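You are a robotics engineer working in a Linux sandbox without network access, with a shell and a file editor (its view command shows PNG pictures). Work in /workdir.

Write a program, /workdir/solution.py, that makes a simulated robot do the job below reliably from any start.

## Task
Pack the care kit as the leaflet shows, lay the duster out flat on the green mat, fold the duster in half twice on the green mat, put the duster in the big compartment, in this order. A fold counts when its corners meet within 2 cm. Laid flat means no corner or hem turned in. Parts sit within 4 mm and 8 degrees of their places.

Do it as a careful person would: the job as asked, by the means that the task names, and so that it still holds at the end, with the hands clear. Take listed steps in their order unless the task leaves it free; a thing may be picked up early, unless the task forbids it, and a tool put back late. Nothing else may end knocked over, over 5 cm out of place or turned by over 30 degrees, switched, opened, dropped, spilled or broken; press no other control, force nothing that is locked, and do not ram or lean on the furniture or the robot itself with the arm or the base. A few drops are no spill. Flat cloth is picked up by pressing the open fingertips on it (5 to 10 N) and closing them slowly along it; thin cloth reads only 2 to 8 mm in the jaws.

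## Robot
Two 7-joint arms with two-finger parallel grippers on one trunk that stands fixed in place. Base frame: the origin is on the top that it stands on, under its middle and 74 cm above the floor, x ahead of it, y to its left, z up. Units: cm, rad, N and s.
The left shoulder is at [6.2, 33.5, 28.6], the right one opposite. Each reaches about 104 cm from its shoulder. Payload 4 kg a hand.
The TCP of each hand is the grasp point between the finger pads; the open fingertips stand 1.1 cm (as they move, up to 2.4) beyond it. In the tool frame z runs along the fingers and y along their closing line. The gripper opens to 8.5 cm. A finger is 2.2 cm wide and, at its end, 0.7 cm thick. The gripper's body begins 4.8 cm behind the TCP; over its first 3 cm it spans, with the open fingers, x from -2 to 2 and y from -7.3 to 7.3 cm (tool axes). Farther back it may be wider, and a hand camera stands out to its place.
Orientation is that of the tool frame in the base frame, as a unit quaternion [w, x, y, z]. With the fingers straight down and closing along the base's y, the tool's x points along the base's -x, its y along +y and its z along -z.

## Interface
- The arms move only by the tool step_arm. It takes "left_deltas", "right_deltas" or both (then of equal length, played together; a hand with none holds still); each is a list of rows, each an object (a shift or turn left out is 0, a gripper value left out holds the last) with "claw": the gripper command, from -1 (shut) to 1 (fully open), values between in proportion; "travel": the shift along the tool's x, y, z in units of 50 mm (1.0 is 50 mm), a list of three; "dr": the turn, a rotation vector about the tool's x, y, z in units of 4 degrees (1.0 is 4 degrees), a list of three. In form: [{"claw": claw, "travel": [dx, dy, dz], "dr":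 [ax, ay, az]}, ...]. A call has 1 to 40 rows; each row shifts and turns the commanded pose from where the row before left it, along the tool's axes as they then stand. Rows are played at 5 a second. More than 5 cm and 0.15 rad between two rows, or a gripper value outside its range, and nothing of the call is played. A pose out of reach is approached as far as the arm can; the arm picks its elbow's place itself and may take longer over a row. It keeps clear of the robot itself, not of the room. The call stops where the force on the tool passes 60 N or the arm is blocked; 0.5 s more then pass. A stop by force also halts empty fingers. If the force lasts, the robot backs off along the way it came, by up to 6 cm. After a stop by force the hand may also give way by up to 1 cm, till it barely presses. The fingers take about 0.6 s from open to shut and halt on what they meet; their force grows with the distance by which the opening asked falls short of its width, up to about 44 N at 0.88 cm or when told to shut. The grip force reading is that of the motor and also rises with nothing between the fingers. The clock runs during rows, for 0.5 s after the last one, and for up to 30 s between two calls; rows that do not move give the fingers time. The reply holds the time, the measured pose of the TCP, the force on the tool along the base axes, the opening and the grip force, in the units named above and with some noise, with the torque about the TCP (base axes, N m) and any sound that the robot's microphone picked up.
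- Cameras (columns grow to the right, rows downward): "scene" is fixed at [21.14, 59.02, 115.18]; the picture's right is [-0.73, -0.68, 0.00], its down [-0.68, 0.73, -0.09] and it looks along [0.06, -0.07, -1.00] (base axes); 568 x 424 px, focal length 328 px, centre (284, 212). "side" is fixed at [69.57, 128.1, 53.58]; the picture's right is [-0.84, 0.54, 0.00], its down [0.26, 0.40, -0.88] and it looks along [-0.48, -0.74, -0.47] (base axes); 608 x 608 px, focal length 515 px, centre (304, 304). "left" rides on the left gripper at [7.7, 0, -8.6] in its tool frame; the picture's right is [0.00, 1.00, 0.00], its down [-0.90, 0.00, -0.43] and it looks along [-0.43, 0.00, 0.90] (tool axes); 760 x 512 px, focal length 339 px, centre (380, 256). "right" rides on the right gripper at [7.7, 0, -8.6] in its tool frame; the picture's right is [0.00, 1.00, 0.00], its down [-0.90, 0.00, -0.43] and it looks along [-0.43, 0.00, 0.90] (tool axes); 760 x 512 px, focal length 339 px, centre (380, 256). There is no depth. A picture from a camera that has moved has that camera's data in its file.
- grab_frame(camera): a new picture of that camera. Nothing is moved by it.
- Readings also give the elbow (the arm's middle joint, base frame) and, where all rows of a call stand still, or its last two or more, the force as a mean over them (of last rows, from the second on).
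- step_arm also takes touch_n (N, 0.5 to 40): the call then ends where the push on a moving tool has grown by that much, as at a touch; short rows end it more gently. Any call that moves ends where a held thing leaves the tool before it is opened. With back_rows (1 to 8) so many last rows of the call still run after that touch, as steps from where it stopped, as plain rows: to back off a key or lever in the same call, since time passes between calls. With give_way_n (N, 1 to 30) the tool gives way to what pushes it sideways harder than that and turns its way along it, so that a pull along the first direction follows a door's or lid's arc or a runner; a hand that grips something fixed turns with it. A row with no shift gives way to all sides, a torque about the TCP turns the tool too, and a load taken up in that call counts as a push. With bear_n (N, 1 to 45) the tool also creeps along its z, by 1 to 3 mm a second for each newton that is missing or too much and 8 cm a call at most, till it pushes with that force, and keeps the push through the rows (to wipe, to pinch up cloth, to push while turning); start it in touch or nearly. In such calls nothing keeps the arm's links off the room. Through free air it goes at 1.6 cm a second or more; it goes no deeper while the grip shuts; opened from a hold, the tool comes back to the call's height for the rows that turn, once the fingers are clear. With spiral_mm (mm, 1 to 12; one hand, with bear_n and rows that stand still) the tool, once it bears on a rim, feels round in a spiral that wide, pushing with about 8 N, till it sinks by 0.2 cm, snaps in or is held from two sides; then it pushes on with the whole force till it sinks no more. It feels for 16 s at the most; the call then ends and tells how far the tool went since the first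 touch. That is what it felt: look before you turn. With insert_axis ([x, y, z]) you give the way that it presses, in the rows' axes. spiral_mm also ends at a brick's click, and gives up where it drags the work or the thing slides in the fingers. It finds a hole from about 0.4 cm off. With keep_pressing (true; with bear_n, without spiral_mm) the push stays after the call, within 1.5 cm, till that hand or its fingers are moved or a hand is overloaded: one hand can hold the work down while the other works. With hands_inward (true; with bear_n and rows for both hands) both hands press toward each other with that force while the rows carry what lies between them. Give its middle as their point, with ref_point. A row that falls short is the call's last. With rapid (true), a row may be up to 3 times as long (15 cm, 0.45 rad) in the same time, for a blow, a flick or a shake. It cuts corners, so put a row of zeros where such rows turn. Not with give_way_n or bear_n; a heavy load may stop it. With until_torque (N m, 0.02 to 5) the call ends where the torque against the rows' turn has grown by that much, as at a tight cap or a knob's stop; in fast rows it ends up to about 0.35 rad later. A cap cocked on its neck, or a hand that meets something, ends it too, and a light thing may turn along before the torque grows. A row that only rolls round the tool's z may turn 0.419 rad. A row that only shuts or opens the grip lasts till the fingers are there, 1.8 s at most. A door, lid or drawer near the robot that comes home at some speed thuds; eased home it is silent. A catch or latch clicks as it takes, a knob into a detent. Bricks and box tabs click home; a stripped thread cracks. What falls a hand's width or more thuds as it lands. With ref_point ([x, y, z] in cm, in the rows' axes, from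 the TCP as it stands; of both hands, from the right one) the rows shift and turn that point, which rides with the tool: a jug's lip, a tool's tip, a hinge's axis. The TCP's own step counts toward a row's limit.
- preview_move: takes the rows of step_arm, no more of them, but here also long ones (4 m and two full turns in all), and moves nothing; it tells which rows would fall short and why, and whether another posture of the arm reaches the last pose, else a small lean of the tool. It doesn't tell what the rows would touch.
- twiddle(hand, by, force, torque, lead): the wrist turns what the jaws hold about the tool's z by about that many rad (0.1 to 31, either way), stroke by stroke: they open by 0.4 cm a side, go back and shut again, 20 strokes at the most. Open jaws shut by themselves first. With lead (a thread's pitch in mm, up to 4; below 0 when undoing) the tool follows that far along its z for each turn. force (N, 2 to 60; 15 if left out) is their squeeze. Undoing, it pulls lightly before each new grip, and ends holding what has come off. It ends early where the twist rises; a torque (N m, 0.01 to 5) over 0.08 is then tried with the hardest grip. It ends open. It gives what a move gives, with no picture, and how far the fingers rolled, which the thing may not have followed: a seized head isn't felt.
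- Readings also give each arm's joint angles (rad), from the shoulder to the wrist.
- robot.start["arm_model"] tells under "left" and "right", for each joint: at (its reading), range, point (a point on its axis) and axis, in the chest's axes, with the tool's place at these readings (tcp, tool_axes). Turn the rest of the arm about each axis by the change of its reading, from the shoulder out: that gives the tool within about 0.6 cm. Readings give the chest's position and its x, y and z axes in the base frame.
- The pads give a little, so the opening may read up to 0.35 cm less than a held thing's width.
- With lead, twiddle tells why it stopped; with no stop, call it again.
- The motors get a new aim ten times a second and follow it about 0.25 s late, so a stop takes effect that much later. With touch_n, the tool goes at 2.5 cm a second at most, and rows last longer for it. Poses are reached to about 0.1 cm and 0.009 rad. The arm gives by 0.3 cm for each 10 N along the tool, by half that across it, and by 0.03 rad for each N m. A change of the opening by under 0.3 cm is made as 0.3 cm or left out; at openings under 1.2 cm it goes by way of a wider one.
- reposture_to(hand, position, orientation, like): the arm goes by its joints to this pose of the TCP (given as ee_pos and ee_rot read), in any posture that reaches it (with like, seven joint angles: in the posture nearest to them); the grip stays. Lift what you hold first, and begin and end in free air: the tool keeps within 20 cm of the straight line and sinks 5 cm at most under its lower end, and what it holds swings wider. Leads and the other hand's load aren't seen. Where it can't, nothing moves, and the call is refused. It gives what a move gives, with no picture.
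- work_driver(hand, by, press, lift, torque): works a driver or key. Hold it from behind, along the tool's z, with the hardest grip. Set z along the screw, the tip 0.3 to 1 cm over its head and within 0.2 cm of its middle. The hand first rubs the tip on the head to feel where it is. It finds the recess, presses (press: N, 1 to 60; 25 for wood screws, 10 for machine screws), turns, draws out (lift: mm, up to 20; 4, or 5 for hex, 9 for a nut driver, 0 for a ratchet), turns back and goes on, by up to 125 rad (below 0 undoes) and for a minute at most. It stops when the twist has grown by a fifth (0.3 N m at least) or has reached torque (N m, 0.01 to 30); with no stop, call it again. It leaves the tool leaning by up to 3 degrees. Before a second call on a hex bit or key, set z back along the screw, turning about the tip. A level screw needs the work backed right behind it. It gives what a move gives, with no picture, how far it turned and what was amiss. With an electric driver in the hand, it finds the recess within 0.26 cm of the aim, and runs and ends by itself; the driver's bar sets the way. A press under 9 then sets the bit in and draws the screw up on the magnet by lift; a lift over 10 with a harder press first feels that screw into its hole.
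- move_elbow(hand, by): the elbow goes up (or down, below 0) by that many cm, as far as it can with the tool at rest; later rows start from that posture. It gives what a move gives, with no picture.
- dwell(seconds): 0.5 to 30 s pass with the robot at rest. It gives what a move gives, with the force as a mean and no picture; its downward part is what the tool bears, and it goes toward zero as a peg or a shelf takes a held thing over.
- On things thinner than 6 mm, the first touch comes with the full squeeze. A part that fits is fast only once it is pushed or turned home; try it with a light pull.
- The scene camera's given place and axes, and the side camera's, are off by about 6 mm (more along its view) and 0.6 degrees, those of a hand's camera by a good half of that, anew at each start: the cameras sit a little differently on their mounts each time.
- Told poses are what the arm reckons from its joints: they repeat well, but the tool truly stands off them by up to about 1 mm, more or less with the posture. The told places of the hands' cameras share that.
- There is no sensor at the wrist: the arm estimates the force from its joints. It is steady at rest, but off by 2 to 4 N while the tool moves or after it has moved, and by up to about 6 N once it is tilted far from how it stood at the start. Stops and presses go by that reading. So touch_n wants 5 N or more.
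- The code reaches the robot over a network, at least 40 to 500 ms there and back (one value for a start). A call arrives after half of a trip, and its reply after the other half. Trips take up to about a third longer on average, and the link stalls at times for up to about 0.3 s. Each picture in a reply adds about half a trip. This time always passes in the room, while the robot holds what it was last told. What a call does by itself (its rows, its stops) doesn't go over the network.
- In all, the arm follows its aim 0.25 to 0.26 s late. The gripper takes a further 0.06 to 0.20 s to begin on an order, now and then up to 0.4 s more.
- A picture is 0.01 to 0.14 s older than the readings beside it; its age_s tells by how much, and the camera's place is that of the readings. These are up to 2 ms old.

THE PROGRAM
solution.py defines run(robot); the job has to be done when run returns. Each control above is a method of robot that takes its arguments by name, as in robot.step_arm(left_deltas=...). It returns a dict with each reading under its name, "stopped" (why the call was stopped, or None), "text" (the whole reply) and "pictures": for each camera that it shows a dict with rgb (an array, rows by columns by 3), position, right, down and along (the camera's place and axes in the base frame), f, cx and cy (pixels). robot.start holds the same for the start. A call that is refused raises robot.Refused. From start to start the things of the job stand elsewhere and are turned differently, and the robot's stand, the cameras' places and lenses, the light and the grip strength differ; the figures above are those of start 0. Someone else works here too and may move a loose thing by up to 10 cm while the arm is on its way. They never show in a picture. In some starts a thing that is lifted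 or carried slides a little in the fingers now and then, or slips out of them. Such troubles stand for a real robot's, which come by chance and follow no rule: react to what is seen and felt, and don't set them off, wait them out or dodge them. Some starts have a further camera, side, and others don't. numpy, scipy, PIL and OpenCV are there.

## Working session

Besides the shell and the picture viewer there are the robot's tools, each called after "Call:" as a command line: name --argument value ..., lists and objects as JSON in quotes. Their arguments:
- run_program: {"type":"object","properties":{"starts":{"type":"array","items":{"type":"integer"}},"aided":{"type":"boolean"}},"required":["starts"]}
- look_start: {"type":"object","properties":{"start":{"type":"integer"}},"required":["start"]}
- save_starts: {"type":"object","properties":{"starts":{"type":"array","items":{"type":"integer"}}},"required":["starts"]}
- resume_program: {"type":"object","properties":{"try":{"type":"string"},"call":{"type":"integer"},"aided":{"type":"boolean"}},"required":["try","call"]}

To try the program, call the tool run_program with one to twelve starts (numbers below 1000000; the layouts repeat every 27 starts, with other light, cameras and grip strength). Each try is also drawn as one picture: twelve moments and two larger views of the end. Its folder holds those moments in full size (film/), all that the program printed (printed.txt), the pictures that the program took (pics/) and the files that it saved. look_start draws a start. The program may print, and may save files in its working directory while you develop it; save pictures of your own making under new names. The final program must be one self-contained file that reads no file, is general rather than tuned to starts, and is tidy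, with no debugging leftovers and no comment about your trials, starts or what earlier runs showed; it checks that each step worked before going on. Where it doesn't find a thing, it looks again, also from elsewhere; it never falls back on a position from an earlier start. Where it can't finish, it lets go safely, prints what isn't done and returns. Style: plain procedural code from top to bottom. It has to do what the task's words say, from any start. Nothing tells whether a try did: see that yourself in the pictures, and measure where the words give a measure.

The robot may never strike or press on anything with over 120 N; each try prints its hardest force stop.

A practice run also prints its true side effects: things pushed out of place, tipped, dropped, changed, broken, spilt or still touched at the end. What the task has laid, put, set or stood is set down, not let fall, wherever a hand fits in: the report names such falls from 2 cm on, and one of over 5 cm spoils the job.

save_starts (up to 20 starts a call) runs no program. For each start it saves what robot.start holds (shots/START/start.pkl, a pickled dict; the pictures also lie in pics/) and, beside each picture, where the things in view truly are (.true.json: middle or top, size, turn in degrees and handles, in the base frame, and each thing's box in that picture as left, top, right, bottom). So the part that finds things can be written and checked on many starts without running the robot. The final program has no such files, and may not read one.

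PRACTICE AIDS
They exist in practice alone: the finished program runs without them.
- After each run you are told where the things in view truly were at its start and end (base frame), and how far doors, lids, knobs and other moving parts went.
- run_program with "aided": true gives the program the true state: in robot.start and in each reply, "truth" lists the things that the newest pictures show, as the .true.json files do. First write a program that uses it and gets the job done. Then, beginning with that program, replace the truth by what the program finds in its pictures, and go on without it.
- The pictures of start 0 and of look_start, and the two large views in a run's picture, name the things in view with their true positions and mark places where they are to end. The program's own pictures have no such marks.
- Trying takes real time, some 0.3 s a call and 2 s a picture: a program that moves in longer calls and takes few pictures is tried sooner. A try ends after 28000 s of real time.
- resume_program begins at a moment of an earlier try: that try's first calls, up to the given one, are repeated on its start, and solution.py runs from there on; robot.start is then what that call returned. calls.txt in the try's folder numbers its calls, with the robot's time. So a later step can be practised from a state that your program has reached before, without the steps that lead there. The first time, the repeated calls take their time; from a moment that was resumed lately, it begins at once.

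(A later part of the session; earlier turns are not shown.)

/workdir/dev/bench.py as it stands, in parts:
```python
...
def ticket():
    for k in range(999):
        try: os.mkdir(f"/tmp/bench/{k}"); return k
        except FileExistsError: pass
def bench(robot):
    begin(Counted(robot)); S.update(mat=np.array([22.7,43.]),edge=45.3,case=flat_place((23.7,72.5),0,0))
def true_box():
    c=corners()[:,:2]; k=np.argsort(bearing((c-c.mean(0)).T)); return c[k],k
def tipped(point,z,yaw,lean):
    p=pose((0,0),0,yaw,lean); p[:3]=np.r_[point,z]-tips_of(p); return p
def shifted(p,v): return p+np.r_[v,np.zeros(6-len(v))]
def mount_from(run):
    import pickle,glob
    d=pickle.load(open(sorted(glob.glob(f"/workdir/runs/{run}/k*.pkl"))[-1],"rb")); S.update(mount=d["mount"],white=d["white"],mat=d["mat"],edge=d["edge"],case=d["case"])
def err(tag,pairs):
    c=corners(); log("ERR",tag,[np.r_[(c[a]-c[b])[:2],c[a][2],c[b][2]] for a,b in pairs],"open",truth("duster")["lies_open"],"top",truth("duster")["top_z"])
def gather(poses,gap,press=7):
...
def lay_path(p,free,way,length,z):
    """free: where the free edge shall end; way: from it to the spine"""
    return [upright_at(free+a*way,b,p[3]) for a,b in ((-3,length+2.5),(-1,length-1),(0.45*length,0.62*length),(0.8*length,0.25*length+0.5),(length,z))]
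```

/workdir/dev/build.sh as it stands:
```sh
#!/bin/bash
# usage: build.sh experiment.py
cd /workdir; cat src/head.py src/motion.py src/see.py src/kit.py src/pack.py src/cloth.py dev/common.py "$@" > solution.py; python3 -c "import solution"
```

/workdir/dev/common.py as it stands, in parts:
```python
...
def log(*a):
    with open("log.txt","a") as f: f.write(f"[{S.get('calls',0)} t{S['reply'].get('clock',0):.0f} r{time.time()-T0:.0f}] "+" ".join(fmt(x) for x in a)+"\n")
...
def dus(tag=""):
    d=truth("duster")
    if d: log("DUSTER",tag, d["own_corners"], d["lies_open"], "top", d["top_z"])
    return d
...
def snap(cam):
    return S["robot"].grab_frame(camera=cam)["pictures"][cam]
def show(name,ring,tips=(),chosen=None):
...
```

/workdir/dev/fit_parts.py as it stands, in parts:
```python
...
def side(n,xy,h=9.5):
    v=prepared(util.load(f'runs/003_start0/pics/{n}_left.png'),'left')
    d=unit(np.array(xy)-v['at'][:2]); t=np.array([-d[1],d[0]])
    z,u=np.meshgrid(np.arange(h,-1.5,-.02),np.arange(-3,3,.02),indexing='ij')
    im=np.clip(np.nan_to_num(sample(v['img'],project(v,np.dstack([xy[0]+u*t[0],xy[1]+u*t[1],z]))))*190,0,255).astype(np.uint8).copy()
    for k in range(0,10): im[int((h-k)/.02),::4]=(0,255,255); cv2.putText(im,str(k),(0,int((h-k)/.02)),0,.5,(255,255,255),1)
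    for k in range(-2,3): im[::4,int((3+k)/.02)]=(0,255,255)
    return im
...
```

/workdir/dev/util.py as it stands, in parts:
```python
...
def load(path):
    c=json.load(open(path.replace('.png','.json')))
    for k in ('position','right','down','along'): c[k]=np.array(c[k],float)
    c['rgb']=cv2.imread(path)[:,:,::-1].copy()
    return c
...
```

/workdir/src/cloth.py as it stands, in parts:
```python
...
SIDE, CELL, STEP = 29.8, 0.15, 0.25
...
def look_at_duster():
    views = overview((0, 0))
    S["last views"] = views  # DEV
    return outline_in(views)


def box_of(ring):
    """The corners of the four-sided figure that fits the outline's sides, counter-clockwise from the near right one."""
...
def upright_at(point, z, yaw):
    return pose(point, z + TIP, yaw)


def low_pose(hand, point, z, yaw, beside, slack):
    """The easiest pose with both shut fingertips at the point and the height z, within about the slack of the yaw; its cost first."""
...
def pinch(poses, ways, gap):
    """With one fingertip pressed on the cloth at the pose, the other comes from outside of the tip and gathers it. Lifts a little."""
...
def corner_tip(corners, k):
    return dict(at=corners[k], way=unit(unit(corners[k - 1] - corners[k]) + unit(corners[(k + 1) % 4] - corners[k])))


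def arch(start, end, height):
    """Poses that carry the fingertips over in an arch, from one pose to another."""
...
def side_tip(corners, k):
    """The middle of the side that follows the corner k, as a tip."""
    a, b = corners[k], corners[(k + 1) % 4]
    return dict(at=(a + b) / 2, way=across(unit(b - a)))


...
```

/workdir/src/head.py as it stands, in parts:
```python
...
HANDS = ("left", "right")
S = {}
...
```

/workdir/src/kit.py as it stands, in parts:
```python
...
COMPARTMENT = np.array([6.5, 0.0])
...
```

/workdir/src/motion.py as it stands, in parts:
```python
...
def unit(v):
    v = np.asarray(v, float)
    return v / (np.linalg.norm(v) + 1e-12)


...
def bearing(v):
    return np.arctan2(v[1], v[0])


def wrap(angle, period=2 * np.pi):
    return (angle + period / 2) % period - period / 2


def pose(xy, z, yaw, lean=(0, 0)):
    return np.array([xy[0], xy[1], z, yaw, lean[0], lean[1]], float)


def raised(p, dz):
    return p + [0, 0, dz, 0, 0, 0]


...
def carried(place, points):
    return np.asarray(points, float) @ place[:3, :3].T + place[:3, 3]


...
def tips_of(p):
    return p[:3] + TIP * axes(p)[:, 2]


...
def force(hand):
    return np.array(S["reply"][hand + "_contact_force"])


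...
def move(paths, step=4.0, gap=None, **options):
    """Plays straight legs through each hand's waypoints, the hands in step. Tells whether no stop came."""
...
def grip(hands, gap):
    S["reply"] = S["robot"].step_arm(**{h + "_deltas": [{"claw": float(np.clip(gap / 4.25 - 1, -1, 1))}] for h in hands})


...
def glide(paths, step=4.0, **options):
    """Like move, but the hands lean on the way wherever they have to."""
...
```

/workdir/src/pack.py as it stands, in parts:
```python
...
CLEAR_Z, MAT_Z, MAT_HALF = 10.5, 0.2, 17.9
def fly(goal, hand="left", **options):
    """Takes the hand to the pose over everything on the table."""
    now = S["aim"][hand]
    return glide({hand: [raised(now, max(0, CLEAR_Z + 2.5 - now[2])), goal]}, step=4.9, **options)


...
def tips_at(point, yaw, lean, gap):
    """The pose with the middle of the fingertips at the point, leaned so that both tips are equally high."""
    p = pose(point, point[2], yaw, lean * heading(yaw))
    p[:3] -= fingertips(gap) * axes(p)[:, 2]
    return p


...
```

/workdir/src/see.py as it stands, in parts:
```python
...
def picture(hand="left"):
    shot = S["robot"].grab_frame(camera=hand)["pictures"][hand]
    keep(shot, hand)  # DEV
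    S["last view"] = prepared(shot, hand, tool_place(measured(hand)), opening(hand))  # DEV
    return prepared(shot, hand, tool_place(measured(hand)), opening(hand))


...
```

Call:
resume_program --try "016_start23" --call 65 --aided true

```text
start 23: the program ran to its end; ended at 237 s after 35 calls; force stops 0; side effects: none; picture: runs/021_start23/film.png
truly, at the start (base frame, cm): string wax stick middle [39.8, 98.6, 3.2], turned 98.0 degrees; cleaner bottle middle [14.5, 95.4, 4.3], turned 76.0 degrees; lemon oil bottle middle [31.7, 91.1, 3.8], turned -17.0 degrees; pick tin middle [22.6, 88.6, 1.5], turned 170.0 degrees; steel slide middle [15.1, 87.6, 2.8], turned -128.0 degrees; fret eraser middle [24.1, 95.7, 1.4], turned 34.0 degrees; string winder middle [38.9, 88.5, 1.1], turned 96.0 degrees; duster middle [28.7, 13.3, 1.9], its own corners [[19.5, 10.7, 0.6], [23.3, 15.4, 0.1], [27.4, 22.2, 0.1], [29.9, 2.2, 0.1]], 21% lying open; green mat top [22.7, 43.0, 0.2], turned 90.0 degrees; big compartment top [30.2, 72.5, 0.6], turned 90.0 degrees; leaflet middle [-9.0, 75.3, 13.3], turned 97.0 degrees; care case middle [23.7, 72.5, 1.3], turned 90.0 degrees; folded teal t-shirt middle [25.0, -12.5, 3.1], turned 91.0 degrees; folded teal t-shirt middle [24.7, -12.9, 1.0], turned 89.0 degrees
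truly, at the end (base frame, cm): string wax stick middle [39.8, 98.6, 3.2], turned 98.0 degrees; cleaner bottle middle [14.5, 95.4, 4.3], turned 76.0 degrees; lemon oil bottle middle [31.7, 91.1, 3.8], turned -17.0 degrees; pick tin middle [22.6, 88.6, 1.5], turned 170.0 degrees; steel slide middle [15.1, 87.6, 2.8], turned -128.0 degrees; fret eraser middle [24.1, 95.7, 1.4], turned 34.0 degrees; string winder middle [38.9, 88.5, 1.1], turned 96.0 degrees; duster middle [30.9, 40.9, 1.7], its own corners [[33.7, 49.1, 0.3], [24.8, 36.7, 0.3], [22.2, 36.3, 0.5], [31.0, 27.4, 0.3]], 28% lying open; green mat top [22.7, 43.0, 0.2], turned 90.0 degrees; big compartment top [30.2, 72.5, 0.6], turned 90.0 degrees; folded teal t-shirt middle [25.0, -12.5, 3.1], turned 91.0 degrees; folded teal t-shirt middle [24.7, -12.9, 1.0], turned 89.0 degrees
```

```bash
cd /workdir; grep -hvE "\] (move|elbow)" runs/021*/log.txt | cut -c1-330; ls runs/021*/pics | grep png | tail -8
```

```text
[0 t157 r1] VARIANT {g1: 5.50, g2: 7, press: 9, sweep: 0}
[0 t157 r1] DUSTER start [[40.60 55.60 1.20] [12.70 54.10 1.30] [11.40 26.50 0.80] [40.60 26.10 0.30]] 0.99 top 1.30
[5 t167 r10] box [[11.60 26.08] [40.75 26.09] [41.25 55.54] [11.95 54.74]]
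[9 t180 r31] pinched {right: [1.12 7.00 0.25], left: [0.35 4.60 0.33]}
[11 t184 r39] ERR hang [[-1.50 -0.10 1.10 2.70] [-3.50 -2.50 3.00 4.20]] open 0.14 top 16.30
[13 t188 r49] ERR laid [[-1.80 -0.60 0.30 0.30] [-1.80 -2.20 1.40 0.30]] open 0.51 top 2.80
[15 t191 r55] ERR FOLD1 [[-1.80 -0.60 0.30 0.30] [-1.80 -2.10 1.40 0.30]] open 0.53 top 2.90
[20 t201 r65] box [[20.21 26.39] [35.58 26.39] [35.38 56.01] [20.83 57.17]]
[23 t214 r81] pinched {left: [0.29 8.10 0.08]}
[25 t217 r91] ERR hang [[6.00 -15.10 0.30 3.00] [5.70 12.50 0.30 3.00] [2.50 0.30 2.80 3.00]] open 0.23 top 15.90
[25 t217 r91] DUSTER  [[26.10 55.60 0.30] [22.90 43.40 2.80] [20.40 43.10 3.00] [26.40 28.00 0.30]] 0.23 top 15.90
[27 t221 r111] ERR laid [[8.30 -8.90 0.70 0.90] [11.00 12.70 0.30 0.90] [2.40 0.40 0.80 0.90]] open 0.25 top 6.20
[29 t224 r117] ERR FOLD2 [[8.80 -8.90 0.30 0.50] [11.50 12.80 0.30 0.50] [2.60 0.40 0.30 0.50]] open 0.28 top 5.70
[35 t237 r130] box [[22.83 41.99] [34.09 24.64] [37.52 47.47] [23.72 49.52]]
091_left.png
094_left.png
102_side.png
109_left.png
112_left.png
119_side.png
127_left.png
129_left.png
```

```bash
cd /workdir; python3 - <<'EOF'
import cv2,numpy as np
d='runs/021_start23/'
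T=[cv2.resize(cv2.imread(d+'pics/'+f)[200:500,150:550],(600,450)) for f in ('102_side.png','119_side.png')]
V=[cv2.resize(cv2.imread(d+f),(600,417)) for f in ('v01.png','v02.png')]
cv2.imwrite('/tmp/a.png',np.vstack([np.hstack(T),np.hstack(V)]))
EOF
```

```text
(no output)
```

View /tmp/a.png

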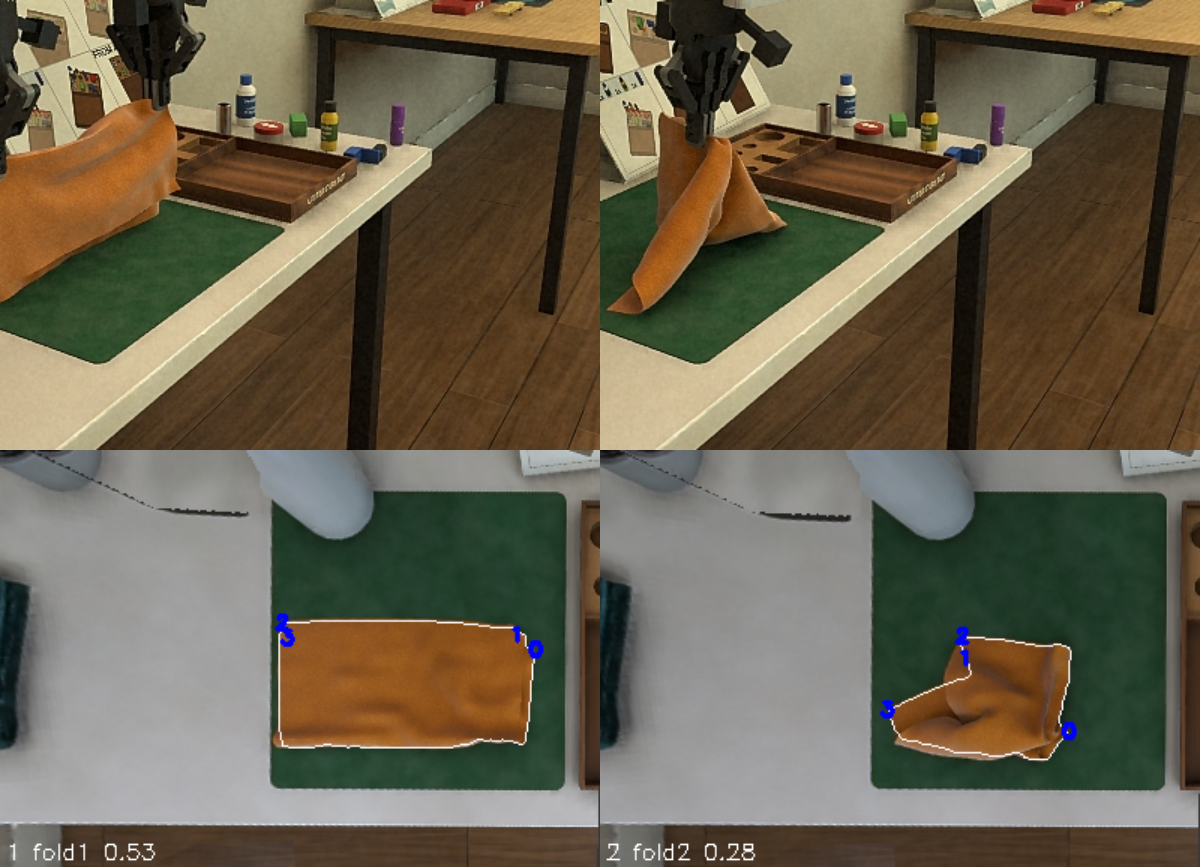

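```bash
cd /workdir && cat > dev/e13.py <<'EOF'
VARS=[dict(g1=5,g2=6.5,d=2.0,press=8,sweep=3.5,pat=1.2),dict(g1=5,g2=6.5,d=3.6,press=8,sweep=3.5,pat=2.6)]
def run(robot):
    bench(robot); mount_from("016_start23"); v=VARS[ticket()%len(VARS)]; log("VARIANT",v); _,k=true_box(); dus("start")
    C=box_of(look_at_duster()); log("box",C)
    for i in (2,3):
        t=corner_tip(C,i); at=t["at"]+v["pat"]*t["way"]; p=low_pose("left",at,MAT_Z,wrap(bearing(t["way"])+np.pi,np.pi)-np.pi,S["aim"]["right"],1)[1]
        fly(raised(p,6),gap=0); move({"left":[raised(p,1.5),raised(p,0.4),p,p,p,p]},step=1); log("pat force",force("left")); dus("pressed"); move({"left":[raised(p,4)]}); dus("patted")
    C=box_of(look_at_duster()); log("box",C)
    a,b=C[1]+SIDE/2*unit(C[0]-C[1]),C[2]+SIDE/2*unit(C[3]-C[2]); u=unit(b-a)
    poses={"right":upright_at(a+1.4*u,MAT_Z,bearing(-u)),"left":upright_at(b-1.4*u,MAT_Z,bearing(-u))}
    if len(gather(poses,v["g1"]))<2: log("MISS"); return
    pairs=[(k[0],k[1]),(k[3],k[2])]; L=SIDE/2-v["g1"]/2; half=np.linalg.norm(b-a)/2-1.4
    glide({h:[raised(p,L+2.5)] for h,p in poses.items()},step=2.5); err("hang",pairs)
    paths={h:lay_path(pose((0,0),0,-np.pi/2),np.array([25,41+s*half]),np.array([1.,0]),L,1.3) for h,s in (("left",1),("right",-1))}
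    glide(paths,step=2); err("laid",pairs); grip(HANDS,2.5)
    if v["sweep"]: move({h:[shifted(S["aim"][h],(v["sweep"],0))] for h in HANDS},step=1)
    glide({h:[raised(S["aim"][h],12)] for h in HANDS},step=3); err("FOLD1",pairs)
    ring=look_at_duster(); show("fold1",ring); C=box_of(ring); log("box",C)
    t=side_tip(C,1); u=unit(C[2]-C[1]); p=upright_at(t["at"]+v["d"]*t["way"],MAT_Z+0.2,bearing(u)-1.5*np.pi)
    pairs=[(k[i],k[0]) for i in (1,2,3)]
    if not gather({"left":p},v["g2"],v["press"]): log("MISS"); return
    L=SIDE/2-v["g2"]/2
    glide({"left":[raised(p,19)]},step=2); err("hang",pairs); dus(); snap("side")
    glide({"left":lay_path(pose((0,0),0,-np.pi),np.array([34,32]),np.array([0,1.]),18,1.8)},step=2); err("laid",pairs); grip(["left"],2.8)
    glide({"left":[raised(S["aim"]["left"],12)]},step=3); err("FOLD2",pairs)
    ring=look_at_duster(); show("fold2",ring); log("box",box_of(ring))
EOF
rm -rf /tmp/bench/*; dev/build.sh dev/bench.py dev/e13.py
```

```text
(no output)
```

Call:
resume_program --try "016_start23" --call 65 --aided true

```text
start 23: the program ran to its end; ended at 269 s after 46 calls; force stops 0; side effects: none; picture: runs/022_start23/film.png
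truly, at the start (base frame, cm): string wax stick middle [39.8, 98.6, 3.2], turned 98.0 degrees; cleaner bottle middle [14.5, 95.4, 4.3], turned 76.0 degrees; lemon oil bottle middle [31.7, 91.1, 3.8], turned -17.0 degrees; pick tin middle [22.6, 88.6, 1.5], turned 170.0 degrees; steel slide middle [15.1, 87.6, 2.8], turned -128.0 degrees; fret eraser middle [24.1, 95.7, 1.4], turned 34.0 degrees; string winder middle [38.9, 88.5, 1.1], turned 96.0 degrees; duster middle [28.7, 13.3, 1.9], its own corners [[19.5, 10.7, 0.6], [23.3, 15.4, 0.1], [27.4, 22.2, 0.1], [29.9, 2.2, 0.1]], 21% lying open; green mat top [22.7, 43.0, 0.2], turned 90.0 degrees; big compartment top [30.2, 72.5, 0.6], turned 90.0 degrees; leaflet middle [-9.0, 75.3, 13.3], turned 97.0 degrees; care case middle [23.7, 72.5, 1.3], turned 90.0 degrees; folded teal t-shirt middle [25.0, -12.5, 3.1], turned 91.0 degrees; folded teal t-shirt middle [24.7, -12.9, 1.0], turned 89.0 degrees
truly, at the end (base frame, cm): string wax stick middle [39.8, 98.6, 3.2], turned 98.0 degrees; cleaner bottle middle [14.5, 95.4, 4.3], turned 76.0 degrees; lemon oil bottle middle [31.7, 91.1, 3.8], turned -17.0 degrees; pick tin middle [22.6, 88.6, 1.5], turned 170.0 degrees; steel slide middle [15.1, 87.6, 2.8], turned -128.0 degrees; fret eraser middle [24.1, 95.7, 1.4], turned 34.0 degrees; string winder middle [38.9, 88.5, 1.1], turned 96.0 degrees; duster middle [31.9, 44.0, 1.5], its own corners [[31.3, 35.6, 2.0], [26.6, 39.3, 0.3], [36.9, 35.6, 0.3], [33.9, 36.5, 0.7]], 22% lying open; green mat top [22.7, 43.0, 0.2], turned 90.0 degrees; big compartment top [30.2, 72.5, 0.6], turned 90.0 degrees; folded teal t-shirt middle [25.0, -12.5, 3.1], turned 91.0 degrees; folded teal t-shirt middle [24.7, -12.9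, 1.0], turned 89.0 degrees
```

```bash
cd /workdir; grep -hvE "\] (move|elbow)" runs/022*/log.txt | cut -c1-330; python3 - <<'EOF'
import cv2,numpy as np,glob
d='runs/022_start23/'
T=[cv2.resize(cv2.imread(f)[230:440,130:430],(600,417)) for f in glob.glob(d+'pics/*side.png')[-1:]]
V=[cv2.resize(cv2.imread(d+f),(600,417)) for f in ('v01.png','v02.png')]
cv2.imwrite('/tmp/a.png',np.hstack(T+V))
EOF
```

```text
[0 t157 r1] VARIANT {g1: 5, g2: 6.50, d: 2.00, press: 8, sweep: 3.50, pat: 1.20}
[0 t157 r1] DUSTER start [[40.60 55.60 1.20] [12.70 54.10 1.30] [11.40 26.50 0.80] [40.60 26.10 0.30]] 0.99 top 1.30
[5 t167 r13] box [[11.62 26.10] [40.75 26.09] [41.25 55.51] [11.91 54.86]]
[7 t174 r24] pat force [1.00 -0.60 2.40]
[7 t174 r24] DUSTER pressed [[40.80 55.70 0.30] [12.70 54.10 1.30] [11.40 26.50 0.70] [40.60 26.10 0.30]] 0.99 top 1.30
[8 t176 r27] DUSTER patted [[40.70 55.60 1.20] [12.70 54.10 1.30] [11.40 26.50 0.70] [40.60 26.10 0.30]] 0.99 top 1.30
[10 t183 r36] pat force [0.70 0.10 3.90]
[10 t183 r36] DUSTER pressed [[40.70 55.60 1.20] [12.90 54.00 0.30] [11.40 26.50 0.70] [40.60 26.10 0.30]] 0.99 top 1.20
[11 t184 r38] DUSTER patted [[40.70 55.60 1.20] [12.70 54.10 1.30] [11.40 26.50 0.70] [40.60 26.10 0.30]] 0.99 top 1.30
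[17 t197 r54] box [[11.58 26.10] [40.67 26.06] [41.28 55.51] [11.95 54.77]]
[21 t211 r86] pinched {right: [0.24 6.50 0.24], left: [0.24 6.40 0.19]}
[23 t215 r108] ERR hang [[-1.90 -0.10 1.40 1.30] [-3.20 -1.30 3.00 2.00]] open 0.10 top 16.30
[24 t218 r130] ERR laid [[-0.10 -0.30 0.80 0.30] [0.50 -1.80 1.60 0.30]] open 0.49 top 2.50
[27 t223 r143] ERR FOLD1 [[-0.10 -0.20 0.80 0.30] [0.60 -1.80 1.60 0.30]] open 0.51 top 1.60
[32 t233 r157] box [[23.80 26.21] [38.36 26.32] [38.66 55.61] [23.93 56.34]]
[35 t246 r196] pinched {left: [0.83 6.80 0.07]}
[37 t250 r212] ERR hang [[-1.60 2.00 3.70 4.70] [-0.20 7.30 1.90 4.70] [-4.90 6.70 5.70 4.70]] open 0.12 top 21.40
[37 t250 r212] DUSTER  [[34.70 43.40 1.90] [30.00 42.80 5.70] [34.90 36.10 4.70] [33.30 38.10 3.70]] 0.12 top 21.40
[39 t256 r233] ERR laid [[-2.90 0.90 0.80 0.40] [-5.60 -0.10 2.10 0.40] [-10.20 3.50 0.30 0.40]] open 0.21 top 4.70
[41 t259 r240] ERR FOLD2 [[-3.00 0.90 0.70 0.30] [-5.60 0.00 2.00 0.30] [-10.30 3.70 0.30 0.30]] open 0.22 top 4.80
[46 t268 r252] box [[29.30 34.46] [38.93 38.82] [34.95 53.07] [22.08 45.60]]
```

View /tmp/a.png

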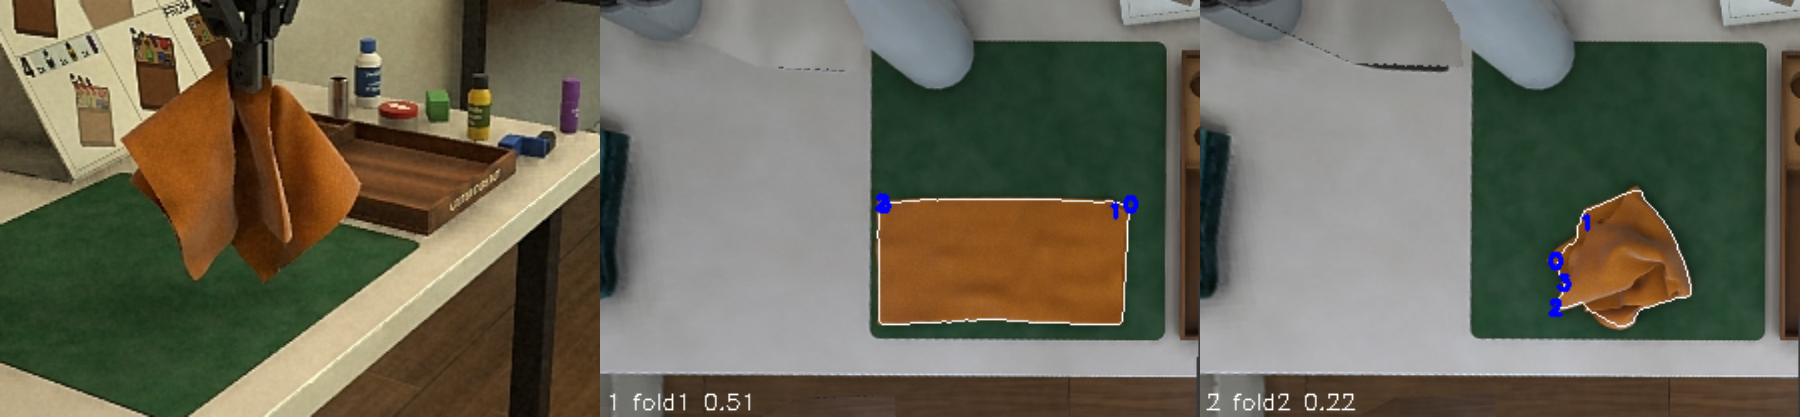

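```bash
cd /workdir && tail -22 runs/022_start23/calls.txt | head -12; cat > dev/e14.py <<'EOF'
VARS=[dict(depth=3.2,lean=0.7,off=0,gap=2.2,z=1.9,z2=1.45),dict(depth=2.6,lean=0.0,off=0,gap=2.4,z=1.5,z2=1.35),dict(depth=3.2,lean=0.7,off=-2,gap=2.2,z=1.9,z2=1.3)]
def run(robot):
    bench(robot); mount_from("016_start23"); v=VARS[ticket()%len(VARS)]; log("VARIANT",v); dus("start")
    C=np.array([[23.80,26.21],[38.36,26.32],[38.66,55.61],[23.93,56.34]]); pairs=[(i,3) for i in (2,1,0)]
    tip,goal=side_tip(C,2),side_tip(C,0); d=v["depth"]; off=np.array([-v["off"],0.]); u=unit(tip["at"]-goal["at"])
    p=low_pose("left",tip["at"]+off-d*u,MAT_Z,bearing(u)-1.5*np.pi,S["aim"]["right"],0)[1]
    end=tipped(goal["at"]+off+d*u,v["z"],p[3],v["lean"]*u); log("plan",p,end)
    if not pinch({"left":p},{"left":-u},d+1.5): log("MISS"); return
    glide({"left":arch(S["aim"]["left"],end,10)},step=2); err("held",pairs); snap("right")
    grip(["left"],v["gap"]); err("open",pairs)
    move({"left":[shifted(S["aim"]["left"],-5*u)]},step=1); glide({"left":[raised(S["aim"]["left"],8)]}); err("swept",pairs)
    at=C[0]+5.6*unit(C[1]-C[0]); q=tips_at(np.r_[at+8*u,v["z2"]],-np.pi/2,-0.1,8.5)
    fly(raised(q,8),gap=8.5); picture(); move({"left":[raised(q,1.5),q,shifted(q,-9.5*u)]},step=1.5); glide({"left":[raised(S["aim"]["left"],10)]}); err("FOLD2",pairs)
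    ring=look_at_duster(); show("fold2",ring); C=box_of(ring); log("box",C)
    tip=side_tip(C,2); d=3.8
    p=low_pose("left",tip["at"]+d*tip["way"],MAT_Z+0.2,bearing(-tip["way"])-1.5*np.pi,S["aim"]["right"],0)[1]
    if not pinch({"left":p},{"left":tip["way"]},d+1.8): log("MISS"); return
    L=15-d; free=carried(S["case"],np.r_[COMPARTMENT,0])[:2]-(0,7.5); t=tips_of(p)[:2]
    glide({"left":[upright_at(t+(0,1),8,p[3]),upright_at(t+(0,1),L+5.5,-np.pi)]},step=2); err("hang",pairs); snap("side")
    glide({"left":[upright_at(free+(0,a),z,-np.pi) for a,z in ((1,L+5.5),(1.5,L+0.5),(0.45*L,0.7*L+0.6),(0.8*L,0.35*L+1),(L,2.3))]},step=2); err("laid",pairs)
    grip(["left"],3); move({"left":[shifted(S["aim"]["left"],(0,2))]},step=1); glide({"left":[raised(S["aim"]["left"],18)]},gap=8.5); err("PUT",pairs); dus(); picture()
EOF
cat > dev/v14.py <<'EOF'
import cv2,numpy as np,glob,sys,os
rows=[]
for r in sys.argv[1:]:
    d=glob.glob(f'/workdir/runs/{r}_*')[0]+'/'
    os.system(f'grep -hE "VARIANT|ERR|MISS|SHORT|pinched|box|DUSTER" {d}log.txt | cut -d"]" -f2- | cut -c1-250 | sed "s/\\.\\([0-9]\\)0\\b/.\\1/g"')
    K=sorted(glob.glob(d+'k*.pkl')); import pickle
    T=[cv2.imdecode(pickle.load(open(k,'rb'))['png'],1)[:,:,::-1] for k in K]
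    T=[cv2.resize(T[0],(480,323)),cv2.resize(T[min(1,len(T)-1)][120:350,200:542],(480,323)),cv2.resize(T[-1][0:380,100:660],(480,323))]+[cv2.resize(cv2.imread(f)[230:440,130:442],(480,323)) for f in sorted(glob.glob(d+'pics/*side.png'))[-1:]]
    rows.append(np.hstack((T+[T[0]*0])[:4]))
cv2.imwrite('/tmp/a.png',np.vstack(rows))
EOF
rm -rf /tmp/bench/*; dev/build.sh dev/bench.py dev/e14.py
```

```text
90 219.6 s step_arm
91 221.1 s step_arm
92 222.8 s step_arm
93 226.7 s step_arm
94 229.0 s step_arm
95 229.2 s grab_frame
96 232.9 s step_arm
97 233.1 s grab_frame
98 236.1 s step_arm
99 237.8 s step_arm
100 246.1 s step_arm
101 247.3 s step_arm
```

Call:
resume_program --try "022_start23" --call 97 --aided true

```text
start 23: the program ran to its end; ended at 300 s after 30 calls; force stops 0; side effects: none; picture: runs/023_start23/film.png
truly, at the start (base frame, cm): string wax stick middle [39.8, 98.6, 3.2], turned 98.0 degrees; cleaner bottle middle [14.5, 95.4, 4.3], turned 76.0 degrees; lemon oil bottle middle [31.7, 91.1, 3.8], turned -17.0 degrees; pick tin middle [22.6, 88.6, 1.5], turned 170.0 degrees; steel slide middle [15.1, 87.6, 2.8], turned -128.0 degrees; fret eraser middle [24.1, 95.7, 1.4], turned 34.0 degrees; string winder middle [38.9, 88.5, 1.1], turned 96.0 degrees; duster middle [28.7, 13.3, 1.9], its own corners [[19.5, 10.7, 0.6], [23.3, 15.4, 0.1], [27.4, 22.2, 0.1], [29.9, 2.2, 0.1]], 21% lying open; green mat top [22.7, 43.0, 0.2], turned 90.0 degrees; big compartment top [30.2, 72.5, 0.6], turned 90.0 degrees; leaflet middle [-9.0, 75.3, 13.3], turned 97.0 degrees; care case middle [23.7, 72.5, 1.3], turned 90.0 degrees; folded teal t-shirt middle [25.0, -12.5, 3.1], turned 91.0 degrees; folded teal t-shirt middle [24.7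, -12.9, 1.0], turned 89.0 degrees
truly, at the end (base frame, cm): string wax stick middle [39.8, 98.6, 3.2], turned 98.0 degrees; cleaner bottle middle [14.5, 95.4, 4.3], turned 76.0 degrees; lemon oil bottle middle [31.7, 91.1, 3.8], turned -17.0 degrees; pick tin middle [22.6, 88.6, 1.5], turned 170.0 degrees; steel slide middle [15.1, 87.6, 2.8], turned -128.0 degrees; fret eraser middle [24.1, 95.7, 1.4], turned 34.0 degrees; string winder middle [38.9, 88.5, 1.1], turned 96.0 degrees; duster middle [30.2, 71.5, 1.7], its own corners [[22.4, 67.4, 3.3], [25.1, 66.6, 0.9], [23.9, 66.6, 0.8], [24.5, 68.7, 0.7]], 23% lying open; green mat top [22.7, 43.0, 0.2], turned 90.0 degrees; big compartment top [30.2, 72.5, 0.6], turned 90.0 degrees; folded teal t-shirt middle [25.0, -12.5, 3.1], turned 91.0 degrees; folded teal t-shirt middle [24.7, -12.9, 1.0], turned 89.0 degrees; care case middle [23.7, 72.5, 1.3], turned 90.0 degrees; leaflet middle [-9.0, 75.3, 13.3], turned 97.0 degrees
```

Call:
resume_program --try "022_start23" --call 97 --aided true

```text
start 23: the program ran to its end; ended at 299 s after 30 calls; force stops 0; side effects: none; picture: runs/024_start23/film.png
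truly, at the start (base frame, cm): string wax stick middle [39.8, 98.6, 3.2], turned 98.0 degrees; cleaner bottle middle [14.5, 95.4, 4.3], turned 76.0 degrees; lemon oil bottle middle [31.7, 91.1, 3.8], turned -17.0 degrees; pick tin middle [22.6, 88.6, 1.5], turned 170.0 degrees; steel slide middle [15.1, 87.6, 2.8], turned -128.0 degrees; fret eraser middle [24.1, 95.7, 1.4], turned 34.0 degrees; string winder middle [38.9, 88.5, 1.1], turned 96.0 degrees; duster middle [28.7, 13.3, 1.9], its own corners [[19.5, 10.7, 0.6], [23.3, 15.4, 0.1], [27.4, 22.2, 0.1], [29.9, 2.2, 0.1]], 21% lying open; green mat top [22.7, 43.0, 0.2], turned 90.0 degrees; big compartment top [30.2, 72.5, 0.6], turned 90.0 degrees; leaflet middle [-9.0, 75.3, 13.3], turned 97.0 degrees; care case middle [23.7, 72.5, 1.3], turned 90.0 degrees; folded teal t-shirt middle [25.0, -12.5, 3.1], turned 91.0 degrees; folded teal t-shirt middle [24.7, -12.9, 1.0], turned 89.0 degrees
truly, at the end (base frame, cm): string wax stick middle [39.8, 98.6, 3.2], turned 98.0 degrees; cleaner bottle middle [14.5, 95.4, 4.3], turned 76.0 degrees; lemon oil bottle middle [31.7, 91.1, 3.8], turned -17.0 degrees; pick tin middle [22.6, 88.6, 1.5], turned 170.0 degrees; steel slide middle [15.1, 87.6, 2.8], turned -128.0 degrees; fret eraser middle [24.1, 95.7, 1.4], turned 34.0 degrees; string winder middle [38.9, 88.5, 1.1], turned 96.0 degrees; duster middle [31.3, 71.8, 1.8], its own corners [[21.1, 66.6, 2.0], [32.1, 60.5, 0.7], [29.8, 65.6, 0.8], [29.9, 66.5, 0.7]], 30% lying open; green mat top [22.7, 43.0, 0.2], turned 90.0 degrees; big compartment top [30.2, 72.5, 0.6], turned 90.0 degrees; folded teal t-shirt middle [25.0, -12.5, 3.1], turned 91.0 degrees; folded teal t-shirt middle [24.7, -12.9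, 1.0], turned 89.0 degrees; care case middle [23.7, 72.5, 1.3], turned 90.0 degrees; leaflet middle [-9.0, 75.3, 13.3], turned 97.0 degrees
```

```bash
cd /workdir; python3 dev/v14.py 023 024
```

```text
 VARIANT {depth: 3.2, lean: 0.7, off: 0, gap: 2.2, z: 1.9, z2: 1.45}
 DUSTER start [[24.5 56.5 0.3] [25.1 54.7 1.6] [24.2 26.7 0.8] [24.3 26.9 0.3]] 0.51 top 1.6
 pinched {left: [0.67 6.0 0.27]}
 ERR held [[-0.1 -0.2 0.8 0.3] [1.2 2.4 4.2 0.3] [1.4 4.7 3.2 0.3]] open 0.25 top 4.8
 ERR open [[-0.1 -0.2 0.8 0.3] [1.4 -1.0 0.7 0.3] [0.8 -0.3 3.2 0.3]] open 0.25 top 3.7
 ERR swept [[-0.1 -0.2 0.5 0.3] [1.3 -1.0 0.3 0.3] [0.8 -0.7 2.5 0.3]] open 0.26 top 2.5
 ERR FOLD2 [[-0.1 -0.2 0.5 0.3] [1.3 -1.0 0.3 0.3] [0.7 -0.9 2.5 0.3]] open 0.26 top 2.5
 box [[24.21 25.57] [38.93 25.72] [38.34 39.98] [23.2 40.22]]
 pinched {left: [0.64 6.6 0.17]}
 ERR hang [[-0.7 -0.4 4.3 3.6] [0.2 -0.5 4.4 3.6] [-1.0 -2.7 7.5 3.6]] open 0.09 top 19.4
 ERR laid [[-0.6 -2.1 0.8 0.7] [0.6 -2.1 0.9 0.7] [-2.0 -1.2 3.4 0.7]] open 0.21 top 4.4
 ERR PUT [[-0.6 -2.1 0.8 0.7] [0.6 -2.1 0.9 0.7] [-2.1 -1.3 3.3 0.7]] open 0.23 top 4.3
 DUSTER  [[22.4 67.4 3.3] [25.1 66.6 0.9] [23.9 66.6 0.8] [24.5 68.7 0.7]] 0.23 top 4.3
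 VARIANT {depth: 2.6, lean: 0.0, off: 0, gap: 2.4, z: 1.5, z2: 1.35}
 DUSTER start [[24.5 56.5 0.3] [25.1 54.7 1.6] [24.2 26.7 0.8] [24.3 26.9 0.3]] 0.51 top 1.6
 pinched {left: [0.8 7.7 0.35]}
 SHORT {left: [[31.28 53.38 5.05 -3.15 0.0 0.0] [31.04 53.51 5.04 -3.14 -0.0 0.0] [-0.45 0.53 0.32 2.26 -0.4 0.41 1.1]]} stopped in row 3 (left hand): the held thing left the tool; the commanded pose is now the measured one stopped in row 3 (le
 ERR held [[-0.1 -0.2 0.8 0.3] [3.2 1.4 0.9 0.3] [-4.2 15.5 1.5 0.3]] open 0.33 top 3.8
 ERR open [[-0.1 -0.2 0.8 0.3] [3.4 1.5 1.1 0.3] [-4.3 15.5 1.5 0.3]] open 0.33 top 3.8
 ERR swept [[0.3 -0.8 0.6 0.3] [3.3 -0.9 1.0 0.3] [-4.4 13.1 1.4 0.3]] open 0.32 top 3.7
 ERR FOLD2 [[0.4 -1.0 0.3 0.3] [2.5 -7.5 0.1 0.3] [-4.3 6.2 1.1 0.3]] open 0.33 top 2.9
 box [[25.64 16.09] [33.18 19.65] [41.11 35.96] [21.05 39.22]]
 pinched {left: [0.83 6.7 0.16]}
 ERR hang [[-0.1 -0.9 4.2 4.2] [0.6 -5.3 0.3 4.2] [-6.3 -2.8 6.3 4.2]] open 0.11 top 19.7
 ERR laid [[-0.2 -0.9 0.8 0.7] [2.1 -6.2 0.7 0.7] [-8.8 0.1 2.0 0.7]] open 0.28 top 5.7
 ERR PUT [[-0.1 -0.9 0.8 0.7] [2.2 -6.0 0.7 0.7] [-8.8 0.1 2.0 0.7]] open 0.3 top 4.9
 DUSTER  [[21.1 66.6 2.0] [32.1 60.5 0.7] [29.8 65.6 0.8] [29.9 66.5 0.7]] 0.3 top 4.9
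```

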